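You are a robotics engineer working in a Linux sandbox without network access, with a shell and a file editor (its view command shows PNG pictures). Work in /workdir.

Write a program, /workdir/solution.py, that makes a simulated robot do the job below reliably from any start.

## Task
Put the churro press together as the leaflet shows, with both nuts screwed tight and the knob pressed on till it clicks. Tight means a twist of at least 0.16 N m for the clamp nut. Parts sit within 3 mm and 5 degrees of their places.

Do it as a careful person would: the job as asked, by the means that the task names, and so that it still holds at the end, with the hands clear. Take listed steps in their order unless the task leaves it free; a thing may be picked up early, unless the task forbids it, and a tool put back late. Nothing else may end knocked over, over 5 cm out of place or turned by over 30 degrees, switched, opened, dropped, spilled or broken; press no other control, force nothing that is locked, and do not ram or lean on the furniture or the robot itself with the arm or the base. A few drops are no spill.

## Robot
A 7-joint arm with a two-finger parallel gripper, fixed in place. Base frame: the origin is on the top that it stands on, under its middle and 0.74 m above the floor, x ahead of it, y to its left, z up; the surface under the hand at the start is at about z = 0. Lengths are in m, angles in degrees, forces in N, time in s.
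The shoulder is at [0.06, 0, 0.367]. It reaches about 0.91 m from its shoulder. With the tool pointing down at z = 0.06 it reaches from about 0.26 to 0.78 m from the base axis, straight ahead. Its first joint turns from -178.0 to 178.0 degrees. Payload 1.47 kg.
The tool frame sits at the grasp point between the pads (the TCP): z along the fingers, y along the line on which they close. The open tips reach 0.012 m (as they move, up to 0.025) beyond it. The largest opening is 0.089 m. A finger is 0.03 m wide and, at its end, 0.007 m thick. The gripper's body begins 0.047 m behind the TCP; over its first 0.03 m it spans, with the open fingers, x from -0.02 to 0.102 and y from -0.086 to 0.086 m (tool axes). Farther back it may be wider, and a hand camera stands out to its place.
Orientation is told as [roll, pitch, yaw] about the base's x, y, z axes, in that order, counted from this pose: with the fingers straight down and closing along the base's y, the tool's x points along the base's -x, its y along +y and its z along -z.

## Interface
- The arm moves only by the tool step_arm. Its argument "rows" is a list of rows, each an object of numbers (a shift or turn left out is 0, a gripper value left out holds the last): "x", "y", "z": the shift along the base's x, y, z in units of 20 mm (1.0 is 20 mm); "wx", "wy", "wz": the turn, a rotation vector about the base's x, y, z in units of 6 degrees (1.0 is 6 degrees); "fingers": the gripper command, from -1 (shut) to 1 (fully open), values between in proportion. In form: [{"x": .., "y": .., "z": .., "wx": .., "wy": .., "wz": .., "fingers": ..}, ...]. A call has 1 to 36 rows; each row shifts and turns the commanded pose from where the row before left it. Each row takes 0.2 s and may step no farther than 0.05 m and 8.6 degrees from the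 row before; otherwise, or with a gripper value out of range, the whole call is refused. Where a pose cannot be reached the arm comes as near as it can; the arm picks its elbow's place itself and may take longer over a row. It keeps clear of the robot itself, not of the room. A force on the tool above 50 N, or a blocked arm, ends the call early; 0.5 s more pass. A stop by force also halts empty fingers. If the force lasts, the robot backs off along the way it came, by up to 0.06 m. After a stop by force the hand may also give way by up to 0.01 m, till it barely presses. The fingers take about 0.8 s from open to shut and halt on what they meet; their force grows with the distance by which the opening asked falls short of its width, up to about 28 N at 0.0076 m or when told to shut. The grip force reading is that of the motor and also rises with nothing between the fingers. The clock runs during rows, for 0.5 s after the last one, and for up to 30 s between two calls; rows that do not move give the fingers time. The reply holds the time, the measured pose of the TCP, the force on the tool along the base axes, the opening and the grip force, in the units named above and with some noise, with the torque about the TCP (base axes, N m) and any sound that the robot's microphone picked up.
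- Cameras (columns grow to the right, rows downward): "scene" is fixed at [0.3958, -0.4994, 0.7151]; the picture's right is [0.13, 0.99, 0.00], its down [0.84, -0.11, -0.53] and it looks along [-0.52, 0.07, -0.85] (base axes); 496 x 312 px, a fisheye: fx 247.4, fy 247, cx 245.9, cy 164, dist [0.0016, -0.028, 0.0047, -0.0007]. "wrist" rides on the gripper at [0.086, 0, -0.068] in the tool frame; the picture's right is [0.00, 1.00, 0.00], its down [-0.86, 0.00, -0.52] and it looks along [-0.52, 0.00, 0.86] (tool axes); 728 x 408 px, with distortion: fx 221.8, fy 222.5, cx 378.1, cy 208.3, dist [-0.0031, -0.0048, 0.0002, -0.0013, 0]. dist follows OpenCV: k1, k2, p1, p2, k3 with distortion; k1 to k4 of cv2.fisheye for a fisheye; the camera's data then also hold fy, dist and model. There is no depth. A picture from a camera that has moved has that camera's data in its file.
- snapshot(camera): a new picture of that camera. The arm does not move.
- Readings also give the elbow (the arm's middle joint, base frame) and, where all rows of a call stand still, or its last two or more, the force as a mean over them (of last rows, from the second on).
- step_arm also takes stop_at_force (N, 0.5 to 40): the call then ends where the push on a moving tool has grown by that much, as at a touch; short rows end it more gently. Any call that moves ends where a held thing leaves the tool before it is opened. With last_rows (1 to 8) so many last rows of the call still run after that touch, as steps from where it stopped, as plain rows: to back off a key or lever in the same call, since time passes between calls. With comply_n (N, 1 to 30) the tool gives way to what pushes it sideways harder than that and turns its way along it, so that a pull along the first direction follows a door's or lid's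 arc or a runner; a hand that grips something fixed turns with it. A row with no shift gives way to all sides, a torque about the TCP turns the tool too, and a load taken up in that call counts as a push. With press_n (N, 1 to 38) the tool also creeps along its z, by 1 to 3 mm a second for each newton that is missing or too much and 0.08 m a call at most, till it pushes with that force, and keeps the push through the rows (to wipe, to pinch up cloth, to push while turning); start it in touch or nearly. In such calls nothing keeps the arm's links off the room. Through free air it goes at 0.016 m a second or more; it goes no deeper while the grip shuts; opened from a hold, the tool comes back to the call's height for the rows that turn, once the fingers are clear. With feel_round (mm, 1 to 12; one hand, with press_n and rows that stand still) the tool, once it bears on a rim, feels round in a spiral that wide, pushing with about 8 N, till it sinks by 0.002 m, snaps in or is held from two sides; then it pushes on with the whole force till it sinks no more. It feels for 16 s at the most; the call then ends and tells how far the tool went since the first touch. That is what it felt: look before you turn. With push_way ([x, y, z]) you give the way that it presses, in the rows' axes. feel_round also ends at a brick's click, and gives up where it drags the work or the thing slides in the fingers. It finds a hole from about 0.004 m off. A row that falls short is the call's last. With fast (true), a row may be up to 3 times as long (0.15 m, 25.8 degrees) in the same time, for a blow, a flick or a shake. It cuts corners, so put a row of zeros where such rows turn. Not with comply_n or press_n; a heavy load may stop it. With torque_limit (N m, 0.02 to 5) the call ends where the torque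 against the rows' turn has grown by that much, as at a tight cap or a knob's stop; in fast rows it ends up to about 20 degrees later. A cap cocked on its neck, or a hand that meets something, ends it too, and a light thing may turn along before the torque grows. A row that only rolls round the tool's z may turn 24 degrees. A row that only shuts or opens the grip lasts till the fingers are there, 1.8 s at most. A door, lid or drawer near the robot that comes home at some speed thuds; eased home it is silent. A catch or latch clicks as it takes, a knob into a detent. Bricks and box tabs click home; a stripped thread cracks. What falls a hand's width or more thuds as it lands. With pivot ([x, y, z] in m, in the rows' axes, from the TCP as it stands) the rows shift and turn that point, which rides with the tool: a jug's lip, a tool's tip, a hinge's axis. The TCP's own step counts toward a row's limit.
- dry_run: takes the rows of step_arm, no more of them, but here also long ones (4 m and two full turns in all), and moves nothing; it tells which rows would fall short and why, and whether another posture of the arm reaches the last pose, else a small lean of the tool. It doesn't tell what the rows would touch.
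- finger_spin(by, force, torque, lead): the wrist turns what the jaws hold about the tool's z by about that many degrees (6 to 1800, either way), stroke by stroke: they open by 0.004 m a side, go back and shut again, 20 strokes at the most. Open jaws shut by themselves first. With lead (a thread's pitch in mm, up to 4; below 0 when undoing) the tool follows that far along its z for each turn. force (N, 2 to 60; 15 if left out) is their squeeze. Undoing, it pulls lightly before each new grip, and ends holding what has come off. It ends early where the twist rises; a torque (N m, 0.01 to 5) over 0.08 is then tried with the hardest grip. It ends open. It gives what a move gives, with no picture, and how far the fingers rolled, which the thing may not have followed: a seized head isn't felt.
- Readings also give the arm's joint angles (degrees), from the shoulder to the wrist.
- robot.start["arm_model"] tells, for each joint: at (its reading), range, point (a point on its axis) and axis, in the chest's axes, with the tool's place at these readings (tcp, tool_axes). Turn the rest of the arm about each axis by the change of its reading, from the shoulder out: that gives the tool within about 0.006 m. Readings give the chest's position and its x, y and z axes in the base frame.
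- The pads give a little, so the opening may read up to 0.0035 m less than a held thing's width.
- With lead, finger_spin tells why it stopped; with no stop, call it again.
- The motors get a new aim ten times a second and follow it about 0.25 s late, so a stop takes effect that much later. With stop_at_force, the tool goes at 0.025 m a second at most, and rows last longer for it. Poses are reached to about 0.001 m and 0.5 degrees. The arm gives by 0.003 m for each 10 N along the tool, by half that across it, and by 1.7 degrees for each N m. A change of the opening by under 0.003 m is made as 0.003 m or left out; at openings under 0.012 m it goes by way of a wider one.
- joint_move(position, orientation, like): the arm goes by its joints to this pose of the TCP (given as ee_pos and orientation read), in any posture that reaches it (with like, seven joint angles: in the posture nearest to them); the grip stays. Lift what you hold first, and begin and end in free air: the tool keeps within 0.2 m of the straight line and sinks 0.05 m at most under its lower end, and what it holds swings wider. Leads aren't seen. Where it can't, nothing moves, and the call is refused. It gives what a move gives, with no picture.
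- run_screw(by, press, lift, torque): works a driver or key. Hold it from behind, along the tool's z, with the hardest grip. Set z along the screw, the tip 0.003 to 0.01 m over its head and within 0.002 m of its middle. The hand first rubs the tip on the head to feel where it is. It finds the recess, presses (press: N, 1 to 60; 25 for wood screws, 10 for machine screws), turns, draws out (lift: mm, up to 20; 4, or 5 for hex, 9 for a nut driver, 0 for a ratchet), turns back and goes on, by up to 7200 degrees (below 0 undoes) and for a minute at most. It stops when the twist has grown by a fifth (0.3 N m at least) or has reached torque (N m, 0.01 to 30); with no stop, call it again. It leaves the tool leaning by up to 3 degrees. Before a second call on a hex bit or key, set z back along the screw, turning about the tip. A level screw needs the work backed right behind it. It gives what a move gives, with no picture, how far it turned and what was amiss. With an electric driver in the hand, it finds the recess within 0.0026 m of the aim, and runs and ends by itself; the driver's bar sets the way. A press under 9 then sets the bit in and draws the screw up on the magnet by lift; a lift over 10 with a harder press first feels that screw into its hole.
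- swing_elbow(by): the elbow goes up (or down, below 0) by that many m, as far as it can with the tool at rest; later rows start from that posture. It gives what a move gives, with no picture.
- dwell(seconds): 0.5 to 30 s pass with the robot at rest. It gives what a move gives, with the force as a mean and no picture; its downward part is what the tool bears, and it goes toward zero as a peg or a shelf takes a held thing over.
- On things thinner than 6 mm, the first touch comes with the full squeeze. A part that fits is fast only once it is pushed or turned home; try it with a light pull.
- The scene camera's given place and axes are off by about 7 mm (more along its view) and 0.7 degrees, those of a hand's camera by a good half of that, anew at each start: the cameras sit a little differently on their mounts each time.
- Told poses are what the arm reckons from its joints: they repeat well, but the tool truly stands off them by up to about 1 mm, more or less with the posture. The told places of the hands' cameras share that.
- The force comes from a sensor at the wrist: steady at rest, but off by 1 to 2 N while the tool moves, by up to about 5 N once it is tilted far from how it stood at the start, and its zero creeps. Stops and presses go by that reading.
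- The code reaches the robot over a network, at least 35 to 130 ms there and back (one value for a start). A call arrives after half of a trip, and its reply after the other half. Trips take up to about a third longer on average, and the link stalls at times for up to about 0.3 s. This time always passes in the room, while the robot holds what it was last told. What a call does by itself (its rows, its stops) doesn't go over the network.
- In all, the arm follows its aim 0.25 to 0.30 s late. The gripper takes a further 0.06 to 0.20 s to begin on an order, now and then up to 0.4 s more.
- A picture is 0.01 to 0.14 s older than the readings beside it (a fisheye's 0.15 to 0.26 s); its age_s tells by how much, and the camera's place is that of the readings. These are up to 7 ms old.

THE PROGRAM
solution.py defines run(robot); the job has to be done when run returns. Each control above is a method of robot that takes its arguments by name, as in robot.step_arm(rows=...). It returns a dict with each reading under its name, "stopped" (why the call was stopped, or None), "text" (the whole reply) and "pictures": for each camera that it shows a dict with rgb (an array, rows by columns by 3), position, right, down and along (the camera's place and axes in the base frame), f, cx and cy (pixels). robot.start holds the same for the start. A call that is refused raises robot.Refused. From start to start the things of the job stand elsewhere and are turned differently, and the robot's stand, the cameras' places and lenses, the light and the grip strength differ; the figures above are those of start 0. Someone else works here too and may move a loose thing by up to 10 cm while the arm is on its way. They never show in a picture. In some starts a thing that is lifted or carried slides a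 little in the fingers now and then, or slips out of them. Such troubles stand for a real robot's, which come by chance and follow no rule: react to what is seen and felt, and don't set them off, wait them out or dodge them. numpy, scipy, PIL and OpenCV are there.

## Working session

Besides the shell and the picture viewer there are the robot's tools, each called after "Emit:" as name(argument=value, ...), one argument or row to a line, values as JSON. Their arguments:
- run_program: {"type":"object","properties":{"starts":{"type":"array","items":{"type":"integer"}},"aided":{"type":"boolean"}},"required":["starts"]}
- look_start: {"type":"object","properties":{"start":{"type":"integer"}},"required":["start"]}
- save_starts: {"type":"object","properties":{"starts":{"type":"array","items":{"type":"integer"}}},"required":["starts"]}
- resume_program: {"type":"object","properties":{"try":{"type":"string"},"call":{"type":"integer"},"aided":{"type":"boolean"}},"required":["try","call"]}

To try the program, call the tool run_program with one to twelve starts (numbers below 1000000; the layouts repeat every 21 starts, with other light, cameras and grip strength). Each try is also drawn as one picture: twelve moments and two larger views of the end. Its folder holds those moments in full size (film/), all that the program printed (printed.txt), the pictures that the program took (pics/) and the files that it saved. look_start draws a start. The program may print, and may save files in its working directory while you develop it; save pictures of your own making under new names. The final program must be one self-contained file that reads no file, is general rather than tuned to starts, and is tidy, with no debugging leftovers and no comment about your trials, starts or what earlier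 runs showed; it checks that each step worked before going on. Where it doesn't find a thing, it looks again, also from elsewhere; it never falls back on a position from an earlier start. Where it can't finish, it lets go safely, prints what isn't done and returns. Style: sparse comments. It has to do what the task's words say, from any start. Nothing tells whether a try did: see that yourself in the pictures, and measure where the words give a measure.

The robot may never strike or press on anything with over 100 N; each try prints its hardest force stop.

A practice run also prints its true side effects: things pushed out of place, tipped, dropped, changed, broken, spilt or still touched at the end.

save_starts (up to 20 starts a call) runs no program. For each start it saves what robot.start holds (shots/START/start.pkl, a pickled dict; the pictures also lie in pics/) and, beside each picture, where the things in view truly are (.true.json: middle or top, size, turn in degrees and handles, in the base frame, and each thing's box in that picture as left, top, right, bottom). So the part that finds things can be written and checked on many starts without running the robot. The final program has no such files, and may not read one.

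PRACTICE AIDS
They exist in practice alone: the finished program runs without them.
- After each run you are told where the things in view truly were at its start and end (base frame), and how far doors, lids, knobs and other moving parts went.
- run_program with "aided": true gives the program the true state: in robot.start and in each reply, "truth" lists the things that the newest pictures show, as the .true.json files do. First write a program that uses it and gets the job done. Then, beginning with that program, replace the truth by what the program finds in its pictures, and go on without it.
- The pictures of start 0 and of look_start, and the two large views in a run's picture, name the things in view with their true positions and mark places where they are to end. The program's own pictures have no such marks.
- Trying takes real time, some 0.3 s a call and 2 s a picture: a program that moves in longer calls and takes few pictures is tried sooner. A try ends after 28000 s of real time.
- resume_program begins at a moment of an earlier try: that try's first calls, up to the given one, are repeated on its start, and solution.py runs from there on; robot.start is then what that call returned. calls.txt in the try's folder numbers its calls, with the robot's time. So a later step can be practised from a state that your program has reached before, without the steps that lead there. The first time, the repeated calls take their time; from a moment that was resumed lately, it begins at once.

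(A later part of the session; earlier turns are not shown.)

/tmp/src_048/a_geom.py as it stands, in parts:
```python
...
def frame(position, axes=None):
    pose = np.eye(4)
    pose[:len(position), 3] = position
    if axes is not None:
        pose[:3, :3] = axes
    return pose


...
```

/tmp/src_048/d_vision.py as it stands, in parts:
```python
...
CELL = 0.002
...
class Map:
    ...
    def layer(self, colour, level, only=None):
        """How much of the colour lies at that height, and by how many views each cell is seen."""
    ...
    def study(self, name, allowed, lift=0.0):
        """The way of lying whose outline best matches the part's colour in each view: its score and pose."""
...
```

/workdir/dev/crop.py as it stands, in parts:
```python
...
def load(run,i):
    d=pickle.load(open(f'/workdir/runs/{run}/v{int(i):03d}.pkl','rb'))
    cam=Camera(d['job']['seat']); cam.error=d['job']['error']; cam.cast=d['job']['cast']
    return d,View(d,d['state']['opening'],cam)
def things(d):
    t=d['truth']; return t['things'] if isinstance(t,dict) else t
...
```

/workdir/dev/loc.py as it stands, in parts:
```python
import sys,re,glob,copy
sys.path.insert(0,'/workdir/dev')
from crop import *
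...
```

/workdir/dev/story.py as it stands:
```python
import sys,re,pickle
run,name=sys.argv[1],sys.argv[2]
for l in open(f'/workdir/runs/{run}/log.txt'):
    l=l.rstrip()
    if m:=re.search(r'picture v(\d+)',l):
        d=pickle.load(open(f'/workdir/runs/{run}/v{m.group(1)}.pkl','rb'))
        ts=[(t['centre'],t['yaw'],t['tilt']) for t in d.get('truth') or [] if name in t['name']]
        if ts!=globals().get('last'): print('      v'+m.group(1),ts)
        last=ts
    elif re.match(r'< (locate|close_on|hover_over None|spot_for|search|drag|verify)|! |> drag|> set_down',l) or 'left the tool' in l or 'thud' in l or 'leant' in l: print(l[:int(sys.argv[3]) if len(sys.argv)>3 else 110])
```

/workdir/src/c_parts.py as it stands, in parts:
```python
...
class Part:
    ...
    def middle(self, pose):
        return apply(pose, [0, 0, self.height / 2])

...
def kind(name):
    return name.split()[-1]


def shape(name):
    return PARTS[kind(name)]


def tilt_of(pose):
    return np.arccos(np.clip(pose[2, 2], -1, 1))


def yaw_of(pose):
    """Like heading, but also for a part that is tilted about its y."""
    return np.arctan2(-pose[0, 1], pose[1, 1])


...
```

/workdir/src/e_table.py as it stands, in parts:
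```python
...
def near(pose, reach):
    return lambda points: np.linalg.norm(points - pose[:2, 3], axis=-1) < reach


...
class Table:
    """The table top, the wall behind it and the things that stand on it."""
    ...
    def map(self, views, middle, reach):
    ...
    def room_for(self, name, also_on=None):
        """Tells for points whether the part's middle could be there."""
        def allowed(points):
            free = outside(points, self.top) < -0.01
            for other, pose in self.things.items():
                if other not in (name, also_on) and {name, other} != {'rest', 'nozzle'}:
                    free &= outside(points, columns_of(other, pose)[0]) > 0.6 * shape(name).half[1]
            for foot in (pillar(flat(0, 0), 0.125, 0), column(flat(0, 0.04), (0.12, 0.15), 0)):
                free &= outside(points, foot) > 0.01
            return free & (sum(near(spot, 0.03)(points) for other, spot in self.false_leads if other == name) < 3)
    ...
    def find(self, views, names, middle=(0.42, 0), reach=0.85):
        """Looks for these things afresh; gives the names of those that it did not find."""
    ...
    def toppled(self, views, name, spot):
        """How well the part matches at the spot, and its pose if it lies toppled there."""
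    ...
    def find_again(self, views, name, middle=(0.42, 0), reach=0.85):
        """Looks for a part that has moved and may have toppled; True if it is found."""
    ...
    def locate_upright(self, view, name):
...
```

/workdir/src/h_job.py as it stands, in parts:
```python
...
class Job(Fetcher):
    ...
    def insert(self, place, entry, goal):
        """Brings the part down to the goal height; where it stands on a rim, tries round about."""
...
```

View /tmp/a.png

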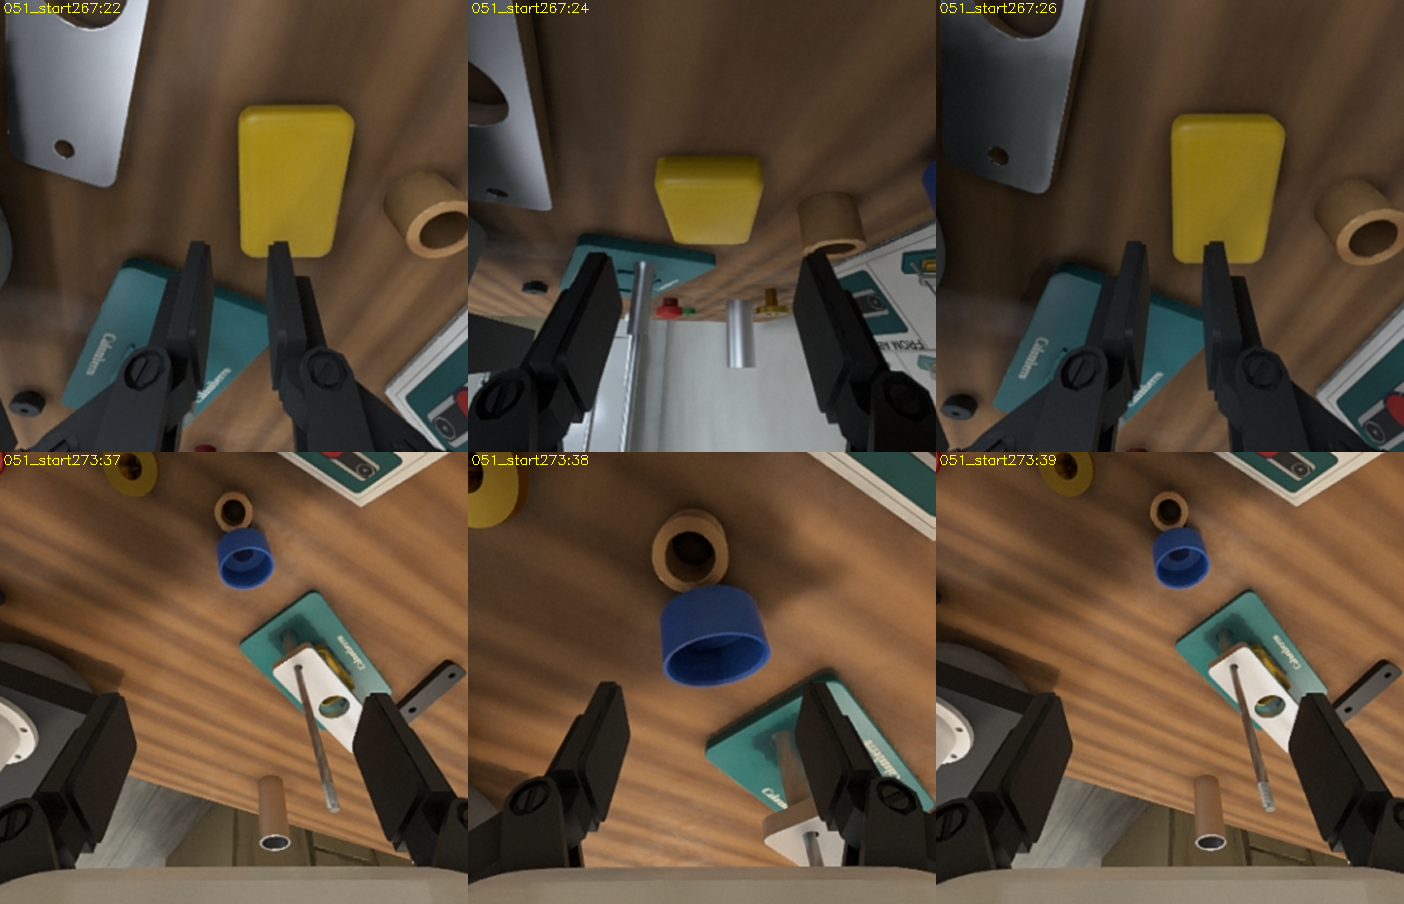

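View /tmp/b.png

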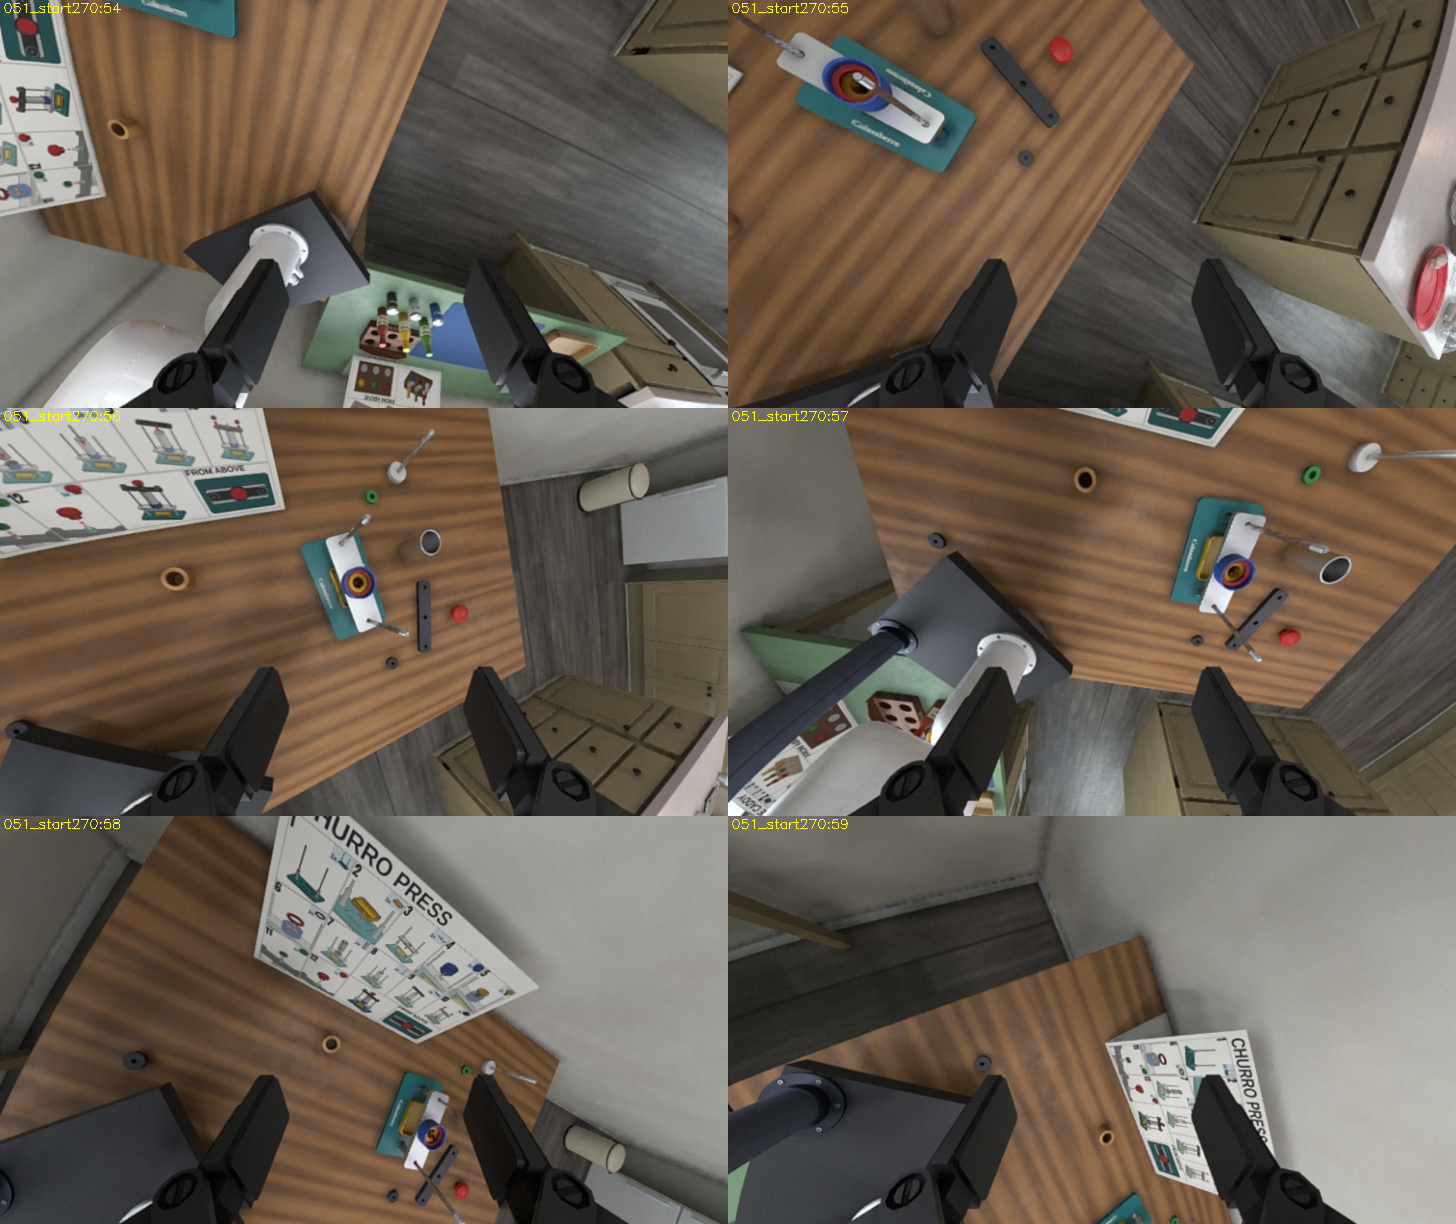

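```bash
cd /workdir; cat dev/crop.py | head -30; grep -n "drill\|DRILL\|did not get" runs/051_start271/log.txt | head; awk '/DRILL drop plunger/{f=1} f' runs/051_start271/log.txt | grep -n "close_on True" | head -2; awk '/DRILL drop plunger/{f=1} f' runs/051_start271/log.txt | awk '/close_on True/{g=1} g' | head -32 | cut -c1-330
```

```text
import sys,pickle,cv2,numpy as np
sys.path.insert(0,'/workdir')
import importlib.util
src=''.join(open(f).read() for f in sorted(__import__('glob').glob('/workdir/src/[a-z]_*.py')))
exec(src)
def load(run,i):
    d=pickle.load(open(f'/workdir/runs/{run}/v{int(i):03d}.pkl','rb'))
    cam=Camera(d['job']['seat']); cam.error=d['job']['error']; cam.cast=d['job']['cast']
    return d,View(d,d['state']['opening'],cam)
def things(d):
    t=d['truth']; return t['things'] if isinstance(t,dict) else t
if __name__=='__main__':
    out,name,cols,half=sys.argv[1],sys.argv[2],int(sys.argv[3]),int(sys.argv[4]); T=[]
    for a in sys.argv[5:]:
        run,idx=a.split(':')
        for i in idx.split(','):
            d,v=load(run,i)
            c=min([np.array(t['centre']) for t in things(d) if name in t['name']],key=lambda c:np.linalg.norm(c-v.hand[:3,3]))
            p=v.project(c)
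            im=cv2.getRectSubPix(v.rgb,(2*half,2*half),tuple(map(float,p)))[...,::-1]
            im=cv2.resize(im,(240,240),interpolation=cv2.INTER_CUBIC)
            im=np.uint8(255*(im/255.)**0.7)
            cv2.putText(im,run[-8:]+':'+i,(3,12),0,.45,(0,255,255)); T.append(im)
    while len(T)%cols: T.append(T[0]*0)
    cv2.imwrite(out,np.vstack([np.hstack(T[i:i+cols]) for i in range(0,len(T),cols)]))
192:DRILL drop plate <169.0 -353.4 131.8 h72.6 t179.9>
637:DRILL drop barrel <310.0 -508.6 180.7 h116.2 t180.0>
780:DRILL drop plunger <147.4 -484.4 225.8 h100.0 t180.0>
849:! set_down Failed the arm did not get where it should
850:! take Failed the arm did not get where it should
61:< close_on True <48.2 0.0 40.7 h0.1 t113.5>
< close_on True <48.2 0.0 40.7 h0.1 t113.5>
> set_down
> spot_for_held 0
   #522 dry every row is in reach
   #523 dry every row is in reach
< spot_for_held (<106.5 -389.8 72.0 h-10.0 t142.0> ((<128.2 -386.3 78.7 h100.0 t150.0> <128.2 -386.3 108.7 h100.0 t150.0> <128
   #524 step_ 14 t 824.0 [0.1198, -0.3881, 0.1989] [-24.3, 10.5, 59.1] F [-0.6, 0.0, -0.9] M [0.01, -0.14, 0.07] op 0.0096 27.3 J [-74, 8, -28, 138, -124, -28, 148] 
   #525 step_ 14 t 826.8 [0.1107, -0.3893, 0.1985] [-19.6, -26.1, 18.7] F [-0.6, 0.0, -0.7] M [-0.01, -0.12, 0.07] op 0.0096 27.5 J [-42, 64, -81, 130, -89, -95, 175] ['out of reach, approached as far as the arm can: row 11 (row 11: joint 6, 7 at its end (1 is at the shoulder); short by 0.001 m and 6.0 degrees)']
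   #526 step_ 6 t 827.8 [0.1106, -0.3888, 0.1988] [-19.7, -26.2, 18.7] F [-0.5, -0.1, -0.5] M [0.01, -0.09, 0.06] op 0.0096 27.7 J [-43, 63, -81, 131, -89, -94, 175] ['out of reach, approached as far as the arm can: row 2 (row 2: joint 6, 7 at its end (1 is at the shoulder); short by 0.001 m and 6.0 degrees)']
! set_down Failed the arm did not get where it should
! take Failed the arm did not get where it should
> mend plunger
   #527 dwell 1 t 829.3 [0.1106, -0.3889, 0.1988] [-19.7, -26.2, 18.7] F [-0.6, -0.1, -0.5] M [0.01, -0.09, 0.06] op 0.0096 27.9 J [-43, 63, -81, 131, -89, -94, 175] 
> put_away
> set_down
> spot_for_held 0.3
   #528 dry would fall short: row 1, 2, 3, 4, 5, 6, 7, 8, 9, 10, 11, 12, 13, 14, 15, 16 (row 1: joint 7 at its end (1 is at the shoulder); short by 0.032 m and 1.0 degrees;
   #529 dry would fall short: row 1, 2, 3, 4, 5, 6, 7, 8, 9, 10, 11, 12, 13, 14, 15 (row 1: joint 7 at its end (1 is at the shoulder); short by 0.071 m and 1.0 degrees; ano
   #530 dry would fall short: row 1, 2, 3, 4, 5, 6, 7, 8, 9, 10, 11, 12, 13, 14, 15, 16 (row 1: joint 7 at its end (1 is at the shoulder); short by 0.032 m and 1.0 degrees;
   #531 dry would fall short: row 1, 2, 3, 4, 5, 6, 7, 8, 9, 10, 11, 12, 13, 14, 15, 16 (row 1: joint 7 at its end (1 is at the shoulder); short by 0.032 m and 1.0 degrees;
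   #532 dry would fall short: row 1, 2, 3, 4, 5, 6, 7, 8, 9, 10, 11, 12, 13, 14, 15, 16, 17 (row 1: joint 7 at its end (1 is at the shoulder); short by 0.032 m and 1.0 degr
   #533 dry would fall short: row 1, 2, 3, 4, 5, 6, 7, 8, 9, 10, 11, 12, 13, 14, 15, 16 (row 1: joint 7 at its end (1 is at the shoulder); short by 0.071 m and 1.0 degrees;
   #534 dry would fall short: row 1, 2, 3, 4, 5, 6, 7, 8, 9, 10, 11, 12, 13, 14, 15, 16 (row 1: joint 7 at its end (1 is at the shoulder); short by 0.032 m and 1.0 degrees;
   #535 dry would fall short: row 1, 2, 3, 4, 5, 6, 7, 8, 9, 10, 11, 12, 13, 14, 15, 16 (row 1: joint 7 at its end (1 is at the shoulder); short by 0.032 m and 1.0 degrees;
   #536 dry would fall short: row 1, 2, 3, 4, 5, 6, 7, 8, 9, 10, 11, 12, 13, 14, 15, 16, 17, 18, 19, 20 (row 1: joint 7 at its end (1 is at the shoulder); short by 0.032 m 
   #537 dry would fall short: row 1, 2, 3, 4, 5, 6, 7, 8, 9, 10, 11, 12, 13, 14, 15, 16, 17, 18, 19 (row 1: joint 7 at its end (1 is at the shoulder); short by 0.071 m and 
   #538 dry would fall short: row 1, 2, 3, 4, 5, 6, 7, 8, 9, 10, 11, 12, 13, 14, 15, 16, 17, 18, 19, 20 (row 1: joint 7 at its end (1 is at the shoulder); short by 0.032 m 
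   #539 dry would fall short: row 1, 2, 3, 4, 5, 6, 7, 8, 9, 10, 11, 12, 13, 14, 15, 16, 17, 18, 19, 20 (row 1: joint 7 at its end (1 is at the shoulder); short by 0.032 m 
   #540 dry would fall short: row 1, 2, 3, 4, 5, 6, 7, 8, 9, 10, 11, 12, 13, 14, 15, 16, 17, 18, 19, 20 (row 1: joint 7 at its end (1 is at the shoulder); short by 0.071 m 
   #541 dry would fall short: row 1, 2, 3, 4, 5, 6, 7, 8, 9, 10, 11, 12, 13, 14, 15, 16, 17, 18, 19, 20 (row 1: joint 7 at its end (1 is at the shoulder); short by 0.032 m 
   #542 dry would fall short: row 1, 2, 3, 4, 5, 6, 7, 8, 9, 10, 11, 12, 13, 14, 15, 16, 17, 18, 19, 20 (row 1: joint 7 at its end (1 is at the shoulder); short by 0.071 m 
   #543 dry would fall short: row 1, 2, 3, 4, 5, 6, 7, 8, 9, 10, 11, 12, 13, 14, 15, 16, 17, 18, 19, 20 (row 1: joint 7 at its end (1 is at the shoulder); short by 0.032 m 
```

```bash
cd /workdir; sed -n 815,842p runs/051_start271/log.txt | cut -c1-260; sed -n '/^def from_polar/,$p' src/a_geom.py
```

```text
   #503 picture v100
< survey (v94 v95 v96 v97 v98 v99 v100)
< search True
   #504 dry every row is in reach
   #505 step_ 6 t 790.1 [0.222, 0.2947, 0.3934] [2.9, 4.8, -84.5] F [-0.5, -0.1, -0.2] M [0.01, -0.09, 0.04] op 0.0888 0.0 J [66, -33, -4, 137, -2, 70, -32] 
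   #506 step_ 6 t 791.9 [0.3593, 0.1635, 0.3671] [4.7, 10.1, -124.5] F [-0.6, 0.0, -0.1] M [-0.01, -0.1, 0.04] op 0.0888 0.0 J [46, -37, -15, 145, -11, 60, -17] 
   #507 joint t 793.0 [0.3599, 0.1636, 0.3673] [4.9, 10.0, -124.4] F [-0.8, -0.4, -0.1] M [0.05, -0.14, 0.06] op 0.0888 0.0 J [28, -36, 0, 145, 0, 60, -27] 
   #508 step_ 6 t 794.8 [0.4063, -0.0239, 0.3411] [5.3, 15.8, -165.0] F [-0.6, 0.1, 0.1] M [-0.01, -0.1, 0.04] op 0.0888 0.1 J [6, -39, -9, 153, -8, 49, -12] 
   #509 step_ 6 t 796.6 [0.3434, -0.2106, 0.3147] [4.3, 22.2, 154.9] F [-0.4, 0.2, 0.0] M [-0.02, -0.09, 0.03] op 0.0888 0.0 J [-21, -40, -16, 160, -18, 37, 2] 
   #510 joint t 797.7 [0.3439, -0.2104, 0.315] [4.4, 22.2, 155.0] F [-0.5, 0.1, 0.1] M [0.0, -0.11, 0.06] op 0.0888 0.1 J [-36, -39, -1, 161, -1, 36, -10] 
   #511 step_ 6 t 799.5 [0.1869, -0.3359, 0.2886] [1.3, 27.9, 113.6] F [-0.4, -0.1, 0.2] M [0.03, -0.11, 0.05] op 0.0888 0.0 J [-64, -37, -7, 167, -9, 22, 3] 
   #512 step_ 3 t 801.1 [0.1225, -0.3558, 0.2798] [-0.1, 29.9, 100.0] F [-0.5, 0.2, -0.2] M [-0.01, -0.12, 0.05] op 0.0888 0.1 J [-82, -36, 3, 169, 4, 17, -3] 
   #513 picture v101
   #514 step_ 1 t 802.8 [0.1221, -0.3557, 0.2794] [0.0, 29.9, 100.1] F [-0.6, 0.2, -0.3] M [-0.03, -0.13, 0.07] op 0.0274 0.2 J [-82, -36, 3, 169, 4, 17, -3] 
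   #515 step_ 6 6 t 811.4 [0.1227, -0.3557, 0.0852] [-0.1, 29.9, 100.1] F [-0.5, 0.2, 0.1] M [-0.01, -0.1, 0.06] op 0.0274 0.0 J [-75, 24, -6, 168, -4, -42, 4] 
   #516 picture v102
> locate (v101 v102) plunger
< locate <139.1 -448.3 23.2 h100.0 t97.0>
< hover_over (<128.2 -386.3 33.7 h100.0 t150.0> ((0 0) 3.142 0.009 0.006923 0.018 False) False)
> close_on plunger (<128.2 -386.3 33.7 h100.0 t150.0> ((0 0) 3.142 0.009 0.006923 0.018 False) False)
   #517 step_ 1 t 813.0 [0.124, -0.3639, 0.0715] [-0.1, 29.9, 100.1] F [-0.4, 0.0, -0.1] M [0.0, -0.11, 0.06] op 0.0274 0.2 J [-75, 29, -6, 165, -4, -44, 4] 
   #518 step_ 13 4 t 816.2 [0.1275, -0.3874, 0.0338] [-0.1, 29.9, 100.1] F [-0.4, 0.0, 0.1] M [0.02, -0.1, 0.06] op 0.0274 0.0 J [-75, 40, -6, 157, -4, -46, 5] 
   #519 step_ 1 t 817.6 [0.1276, -0.3874, 0.0338] [0.1, 30.4, 100.2] F [-0.3, 0.0, 0.4] M [-0.01, -0.11, 0.08] op 0.0096 27.7 J [-75, 40, -6, 157, -4, -47, 5] 
   #520 picture v103
   #521 step_ 5 t 819.2 [0.1286, -0.3864, 0.0783] [0.1, 30.3, 100.2] F [-0.5, 0.2, -0.9] M [0.01, -0.11, 0.07] op 0.0096 27.7 J [-74, 27, -7, 162, -4, -40, 4] 
< close_on True <48.2 0.0 40.7 h0.1 t113.5>
> set_down
> spot_for_held 0
def from_polar(azimuth, radius, height, outward=0.0, sideways=0.0, roll=0.0):
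    turn = about_z(azimuth)
    axes = turn @ rotation([sideways, -outward, 0]) @ about_z(roll) @ DOWN
    return frame(turn @ [radius, 0, height] + [*SHOULDER[:2], 0], axes)


# ---------------------------------------------------------------- the robot's body

UPPER_ARM, FOREARM, FOREARM_BEND = 0.2977, 0.3512, np.radians(12.75)
WRIST_BACK, WRIST_ASIDE, STRETCH = 0.2467, 0.076, 0.644
Posture = namedtuple('Posture', 'joints spheres')


def posture(pose):
    """Joint angles and link spheres for a tool pose with the elbow up; None out of reach."""
    along = pose[:3, 2]
    bend = pose[:3, 3] - WRIST_BACK * along
    outward = unit((bend - SHOULDER) * [1, 1, 0])
    aside = unit(outward - outward @ along * along)
    for _ in range(6):
        wrist = bend - WRIST_ASIDE * aside
        span = wrist - SHOULDER
        outward = unit(span * [1, 1, 0])
        length = np.clip(np.linalg.norm(span), 0.14, STRETCH)
        pitch = np.arctan2(span @ outward, span[2])
        upper = pitch - np.arccos((UPPER_ARM ** 2 + length ** 2 - FOREARM ** 2) / (2 * UPPER_ARM * length))
        lower = pitch + np.arccos((FOREARM ** 2 + length ** 2 - UPPER_ARM ** 2) / (2 * FOREARM * length))
        lower += FOREARM_BEND
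        forearm = np.sin(lower) * outward + np.cos(lower) * UP
        aside = unit(0.1 * aside + np.sign(forearm @ aside) * (forearm - forearm @ along * along))
    hinge, level = np.cross(aside, along), np.cross(UP, outward)
    if not 0.09 < np.linalg.norm(span) < STRETCH or hinge @ level < 0.3:
        return None
    joints = np.degrees([np.arctan2(outward[1], outward[0]), upper - 0.177, 0, lower - upper + 0.177,
                         np.arctan2(np.cross(level, hinge) @ forearm, level @ hinge),
                         np.arctan2(forearm @ aside, forearm @ along),
                         np.arctan2(-aside @ pose[:3, 1], aside @ pose[:3, 0])])
    elbow = SHOULDER + UPPER_ARM * (np.sin(upper) * outward + np.cos(upper) * UP)
    spheres = [[*elbow, 0.065], [*bend, 0.042], [*(bend + wrist) / 2, 0.042]]
    spheres += [[*wrist + hinge * side, 0.04] for side in (-0.04, 0.04)]
    spheres += [[*wrist - forearm * back, min(0.04 + back / 4, 0.052)] for back in np.arange(0, 0.33, 0.025)]
    return Posture(joints, np.array(spheres))


def tip_reach(opening):
    """How far the fingertips stand beyond the TCP."""
    return np.interp(opening, [0, 0.018, 0.036, 0.053, 0.071, 0.089],
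                     [0.0246, 0.0251, 0.0245, 0.0225, 0.0183, 0.0123])


@lru_cache(maxsize=None)
def finger_spheres(opening):
    tip = tip_reach(opening)
    profile = [(0.0035, 0.0035, 0.0035), (0.0035, 0.01, 0.0035), (0.006, 0.018, 0.006), (0.007, 0.028, 0.007),
               (0.011, 0.042, 0.011), (0.02, 0.058, 0.013), (0.029, 0.075, 0.014)]
    return np.array([[x * (0.016 - size), side * (opening / 2 + out), tip - back, size]
                     for out, back, size in profile for side in (-1, 1) for x in (-1, -0.33, 0.33, 1)])


HAND_SPHERES = np.array(
    [[0, y, -0.067, 0.021] for y in np.linspace(-0.04, 0.04, 5)]
    + [[0, y, z, 0.038] for y in (-0.018, 0, 0.018) for z in (-0.1, -0.125)]
    + [[0, 0, z, 0.05] for z in (-0.15, -0.175)] + [[0, 0, z, 0.042] for z in (-0.2, -0.225)]
    + [[x, 0, z, 0.008] for x in np.arange(0.03, 0.09, 0.01) for z in (-0.062, -0.085)]
    + [[0.1, 0, -0.066, 0.02], [0.1, 0, -0.082, 0.018], [-0.04, 0, -0.098, 0.021], [-0.04, 0, -0.112, 0.021]])


def placed(pose, spheres):
    return np.c_[apply(pose, spheres[:, :3]), spheres[:, 3]]


def column(pose, half, top, corner=0.0, at=(0, 0), bottom=-1.0):
    """An obstacle: an upright box with rounded corners."""
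    x, y, _ = apply(pose, [*at, 0])
    return [x, y, heading(pose), half[0] - corner, half[1] - corner, corner, top, bottom]


def pillar(pose, radius, top, at=(0, 0)):
    return column(pose, (radius, radius), top, radius, at)


def clearance(spheres, columns):
    if not len(columns):
        return 1.0
    x, y, yaw, half_x, half_y, corner, top, bottom = np.array(columns).T
    dx, dy = spheres[:, :1] - x, spheres[:, 1:2] - y
    u = abs(dx * np.cos(yaw) + dy * np.sin(yaw)) - half_x
    v = abs(dy * np.cos(yaw) - dx * np.sin(yaw)) - half_y
    side = np.hypot(u.clip(0), v.clip(0)) + np.maximum(u, v).clip(None, 0) - corner
    over = np.maximum(spheres[:, 2:3] - top, bottom - spheres[:, 2:3])
    distance = np.hypot(side.clip(0), over.clip(0)) + np.maximum(side, over).clip(None, 0)
    return (distance - spheres[:, 3:]).min()


MOUNT = [column(flat(0, 0.04), (0.138, 0.17), 0.1, bottom=0.055), pillar(flat(0, 0), 0.125, 0.1),
         pillar(flat(*SHOULDER[:2]), 0.066, 0.42), pillar(flat(-0.1, 0.19), 0.05, 1.0)]
```

```bash
cd /workdir; cat > /tmp/d270.py <<'E'
import sys; sys.path.insert(0,'/workdir/dev')
from crop import *
np.set_printoptions(precision=3,suppress=True,linewidth=200)
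run,first,name=sys.argv[1],int(sys.argv[2]),sys.argv[3]
L=[load(run,i) for i in range(first,first+7)]
views=[v for d,v in L]; d=L[-1][0]
t=Table(); t.__dict__.update(d['job']['table'])
print([(x['centre'],x['yaw'],x['tilt']) for x in things(d) if kind(name) in x['name']])
area=t.map(views,(0.42,0),0.85)
s,p=area.find(name,t.room_for(name)); print('upright',s,p[:3,3])
patches = area.layer(shape(name).flank, 0.015)[0] * t.room_for(name, 'stand')(area.grid)
patches = cv2.GaussianBlur(patches, (0, 0), 0.6 * shape(name).half[0] / CELL)
for i in range(6):
    spot = area.grid[np.unravel_index(patches.argmax(), patches.shape)]; m=patches.max()
    patches[near(frame(spot), 0.06)(area.grid)] = 0
    s,p=t.toppled(views,name,spot); print(spot,'%.2f'%m,'%.2f'%s,None if p is None else (p[:3,3],np.degrees(tilt_of(p))))
t.find_again(views,name); print(t.things.get(name))
E
python3 /tmp/d270.py 051_start270 54 barrel
cat > /tmp/d273.py <<'E'
import sys; sys.path.insert(0,'/workdir/dev')
from crop import *
import copy
np.set_printoptions(precision=3,suppress=True,linewidth=200)
for a,b in ((37,38),(40,41),(43,44)):
    (d0,v0),(d1,v1)=load('051_start273',a),load('051_start273',b)
    t=Table(); t.__dict__.update(copy.deepcopy(d1['job']['table'])); name='holder'
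    print('before',t.things[name][:3,3],np.degrees(tilt_of(t.things[name])), t.things['rest'][:3,3])
    p,s=t.locate_upright(v1,name); print(' up',None if p is None else p[:3,3],s)
    spot=shape(name).middle(t.things[name])[:2]
    area=t.map([v0,v1],spot,0.09); allowed=t.room_for(name,'stand')
    for tilts in ([0],[25],[48],[90],[180]):
        shape(name).tilts=np.radians(tilts)
        s,p=area.study(name,lambda at: near(frame(spot),0.05)(at)&allowed(at)); print('  ',tilts,'%.2f'%s,shape(name).middle(p),np.degrees(yaw_of(p)))
E
python3 /tmp/d273.py
```

```text
[([0.69, -0.186, 0.055], -28.0, 0)]
upright 0.8278712630271912 [ 0.69  -0.186  0.   ]
[ 0.742 -0.242] 0.77 0.40 None
[-0.178  0.05 ] 0.51 0.66 None
[ 1.06 -0.31] 0.48 0.72 (array([ 1.06 , -0.311,  0.025]), np.float64(90.0))
[ 0.814 -0.558] 0.46 0.66 (array([ 0.788, -0.575,  0.025]), np.float64(90.0))
[ 1.104 -0.268] 0.45 0.72 (array([ 1.06 , -0.311,  0.025]), np.float64(90.0))
[ 0.77  -0.602] 0.43 0.66 (array([ 0.744, -0.619,  0.025]), np.float64(90.0))
[[ 0.    -0.574  0.819  1.06 ]
 [ 0.     0.819  0.574 -0.311]
 [-1.     0.     0.     0.025]
 [ 0.     0.     0.     1.   ]]
before [ 0.369 -0.193  0.   ] 0.0 [ 0.406 -0.16   0.   ]
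 up [ 0.371 -0.193  0.   ] 0.24675324675324675
   [0] 0.90 [ 0.371 -0.191  0.022] -0.0
   [25] 0.94 [ 0.373 -0.189  0.027] -130.0
   [48] 0.89 [ 0.373 -0.195  0.028] 110.0
   [90] 0.85 [ 0.375 -0.187  0.029] -130.0
   [180] 0.86 [ 0.367 -0.195  0.022] -0.0
before [ 0.369 -0.193  0.   ] 0.0 [ 0.406 -0.16   0.   ]
 up [ 0.369 -0.194  0.   ] 0.2597402597402597
   [0] 0.90 [ 0.371 -0.191  0.022] -0.0
   [25] 0.94 [ 0.375 -0.189  0.027] -135.0
   [48] 0.90 [ 0.373 -0.195  0.028] 110.0
   [90] 0.85 [ 0.375 -0.187  0.029] -130.0
   [180] 0.86 [ 0.367 -0.195  0.022] -0.0
before [ 0.371 -0.193  0.   ] 0.0 [ 0.406 -0.16   0.   ]
 up [ 0.372 -0.191  0.   ] 0.2077922077922078
   [0] 0.90 [ 0.371 -0.191  0.022] -0.0
   [25] 0.94 [ 0.373 -0.189  0.027] -135.0
   [48] 0.89 [ 0.367 -0.189  0.028] -19.999999999999993
   [90] 0.85 [ 0.373 -0.185  0.029] -109.99999999999999
   [180] 0.86 [ 0.367 -0.195  0.022] -0.0
```

```bash
cd /workdir; cat > dev/upstats.py <<'E'
import sys; sys.path.insert(0,'/workdir/dev')
from crop import *
import glob,re,copy
for log in sorted(glob.glob('/workdir/runs/0[345]*/log.txt')):
    run=log.split('/')[-2]; txt=open(log).read()
    for m in re.finditer(r'> search (barrel|plunger)\n(?:(?!> search).*\n)*?< survey \(v(\d+)',txt):
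        name,first=m.group(1),int(m.group(2))
        try:
            L=[load(run,i) for i in range(first,first+7)]
            views=[v for d,v in L]; d=L[-1][0]
            tr=[x for dd,_ in L for x in (things(dd) or []) if name in x['name']]
        except Exception as e: continue
        if not tr: continue
        t=Table(); t.__dict__.update(d['job']['table']); t.false_leads=[]
        s,p=t.map(views,(0.42,0),0.85).find(name,t.room_for(name))
        print(run,first,name,'tilt',tr[-1].get('tilt'),'z',tr[-1]['centre'][2],'score %.2f'%s,'off %.3f'%np.linalg.norm(p[:2,3]-tr[-1]['centre'][:2]))
E
python3 dev/upstats.py 2>&1 | sort -k3,3 -k5,5n | awk '{k=$1 $3 $5} !(seen[k]++>1)' | head -70
```

```text
040_start211 53 barrel tilt 0 z 0.155 score 0.17 off 0.206
044_start236 57 barrel tilt 0 z 0.055 score 0.83 off 0.001
044_start239 44 barrel tilt 0 z 0.055 score 0.79 off 0.001
050_start260 56 barrel tilt 0 z 0.055 score 0.78 off 0.000
051_start270 54 barrel tilt 0 z 0.055 score 0.83 off 0.000
051_start270 61 barrel tilt 0 z 0.055 score 0.81 off 0.000
051_start271 76 barrel tilt 0 z 0.055 score 0.77 off 0.001
039_start200 42 barrel tilt 90 z 0.026 score 0.19 off 0.315
044_start240 58 barrel tilt 90 z 0.026 score 0.19 off 0.385
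044_start242 44 barrel tilt 90 z 0.025 score 0.20 off 0.700
051_start274 61 barrel tilt 90 z 0.025 score 0.17 off 0.069
040_start206 51 plunger tilt 0 z 0.076 score 0.97 off 0.001
040_start208 62 plunger tilt 0 z 0.076 score 0.89 off 0.004
051_start264 79 plunger tilt 0 z 0.076 score 0.93 off 0.002
051_start274 83 plunger tilt 0 z 0.076 score 0.83 off 0.002
038_start121 185 plunger tilt 91 z 0.021 score 0.53 off 0.073
038_start121 74 plunger tilt 91 z 0.021 score 0.51 off 0.073
040_start206 61 plunger tilt 97 z 0.014 score 0.74 off 0.062
044_start239 64 plunger tilt 97 z 0.014 score 0.92 off 0.058
051_start263 61 plunger tilt 97 z 0.014 score 0.67 off 0.064
051_start271 94 plunger tilt 97 z 0.014 score 0.53 off 0.076
051_start272 71 plunger tilt 97 z 0.014 score 0.56 off 0.070
```

```bash
cd /workdir; python3 dev/story.py 051_start263 plunger | awk '/slipped/{n++} n>=2' | head -60 | cut -c1-100
```

```text
! put_in Failed the part slipped out of the fingers
      v061 [([0.582, 0.185, 0.014], -68.0, 97)]
< search True
< locate <511.1 158.2 23.2 h20.0 t97.0>
< close_on False <-0.8 1.0 150.9 h-160.2 t179.8>
< locate <510.1 159.2 23.2 h20.0 t97.0>
< close_on False <-0.8 1.0 150.9 h-160.2 t179.8>
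< locate <511.1 158.2 23.2 h20.0 t97.0>
      v074 [([0.582, 0.184, 0.014], -66.0, 97)]
< close_on True <-60.4 0.2 1.9 h179.8 t73.0>
> set_down
< spot_for_held (<534.2 -221.1 70.3 h154.9 t110.0> ((<567.0 177.7 80.8 h-160.2 t170.0> <567.0 177.7 
      v075 [([0.615, -0.251, 0.014], -106.0, 97)]
< locate <544.8 -225.5 23.2 h-20.0 t97.0>
< hover_over None
< locate <543.8 -224.5 23.2 h-20.0 t97.0>
      v079 [([0.615, -0.25, 0.014], -106.0, 97)]
< close_on True <-52.8 -0.3 -18.8 h-179.7 t53.0>
> set_down
< spot_for_held (<533.3 -220.6 59.3 h155.0 t114.0> ((<596.7 -243.7 119.3 h160.0 t150.0> <596.7 -243.
      v080 [([0.593, -0.237, 0.014], -105.0, 97)]
< locate <525.4 -205.3 23.2 h-25.0 t97.0>
< hover_over None
< locate <524.4 -204.3 23.2 h-25.0 t97.0>
      v084 [([0.593, -0.235, 0.014], -105.0, 97)]
< close_on True <-60.4 0.0 -1.2 h180.0 t72.8>
> set_down
< spot_for_held (<536.6 -222.1 69.3 h155.0 t110.0> ((<579.3 -229.9 77.3 h155.0 t170.0> <579.3 -229.9
      v085 [([0.614, -0.258, 0.014], -105.0, 97)]
< locate <544.4 -226.4 23.2 h-25.0 t97.0>
< hover_over None
< locate <543.4 -225.4 23.2 h-25.0 t97.0>
      v089 [([0.613, -0.258, 0.014], -105.0, 97)]
< close_on True <-58.4 0.0 -10.1 h180.0 t62.8>
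> set_down
< spot_for_held (<534.7 -221.3 66.5 h155.0 t112.0> ((<597.2 -250.4 78.3 h155.0 t160.0> <597.2 -250.4
      v090 [([0.606, -0.244, 0.014], -89.0, 97)]
< locate <540.9 -213.3 23.2 h-25.0 t97.0>
< hover_over None
< locate <535.9 -210.3 23.2 h-25.0 t97.0>
< close_on True <-53.3 -0.1 -18.3 h-179.9 t53.0>
> set_down
< spot_for_held (<533.0 -220.6 60.0 h155.0 t114.0> ((<586.8 -234.1 78.7 h155.0 t150.0> <586.8 -234.1
      v095 [([0.586, -0.246, 0.014], -101.0, 97)]
< locate <513.8 -219.8 23.2 h-20.0 t97.0>
      v097 [([0.586, -0.246, 0.014], -100.0, 97)]
< close_on True <-55.8 -0.4 19.0 h-179.7 t93.1>
> set_down
< spot_for_held (<539.7 -223.6 65.2 h155.0 t110.0> ((<568.8 -239.9 77.3 h160.0 t170.0> <568.8 -239.9
! take Failed the plunger could not be taken
      v098 [([0.538, -0.224, 0.076], -170.0, 0)]
< hover_over None
< locate <538.2 -223.6 0.0 h-25.0 t0.0>
< close_on True <1.5 0.1 151.1 h179.5 t179.9>
      v105 [([0.289, 0.214, 0.32], -101.0, 0)]
      v106 [([0.289, 0.214, 0.184], -100.0, 0)]
< verify True
< locate <252.5 -128.8 0.0 h97.1 t0.0>
< close_on True <0.2 0.4 28.2 h0.1 t179.6>
! put_in Failed the part slipped out of the fingers
```

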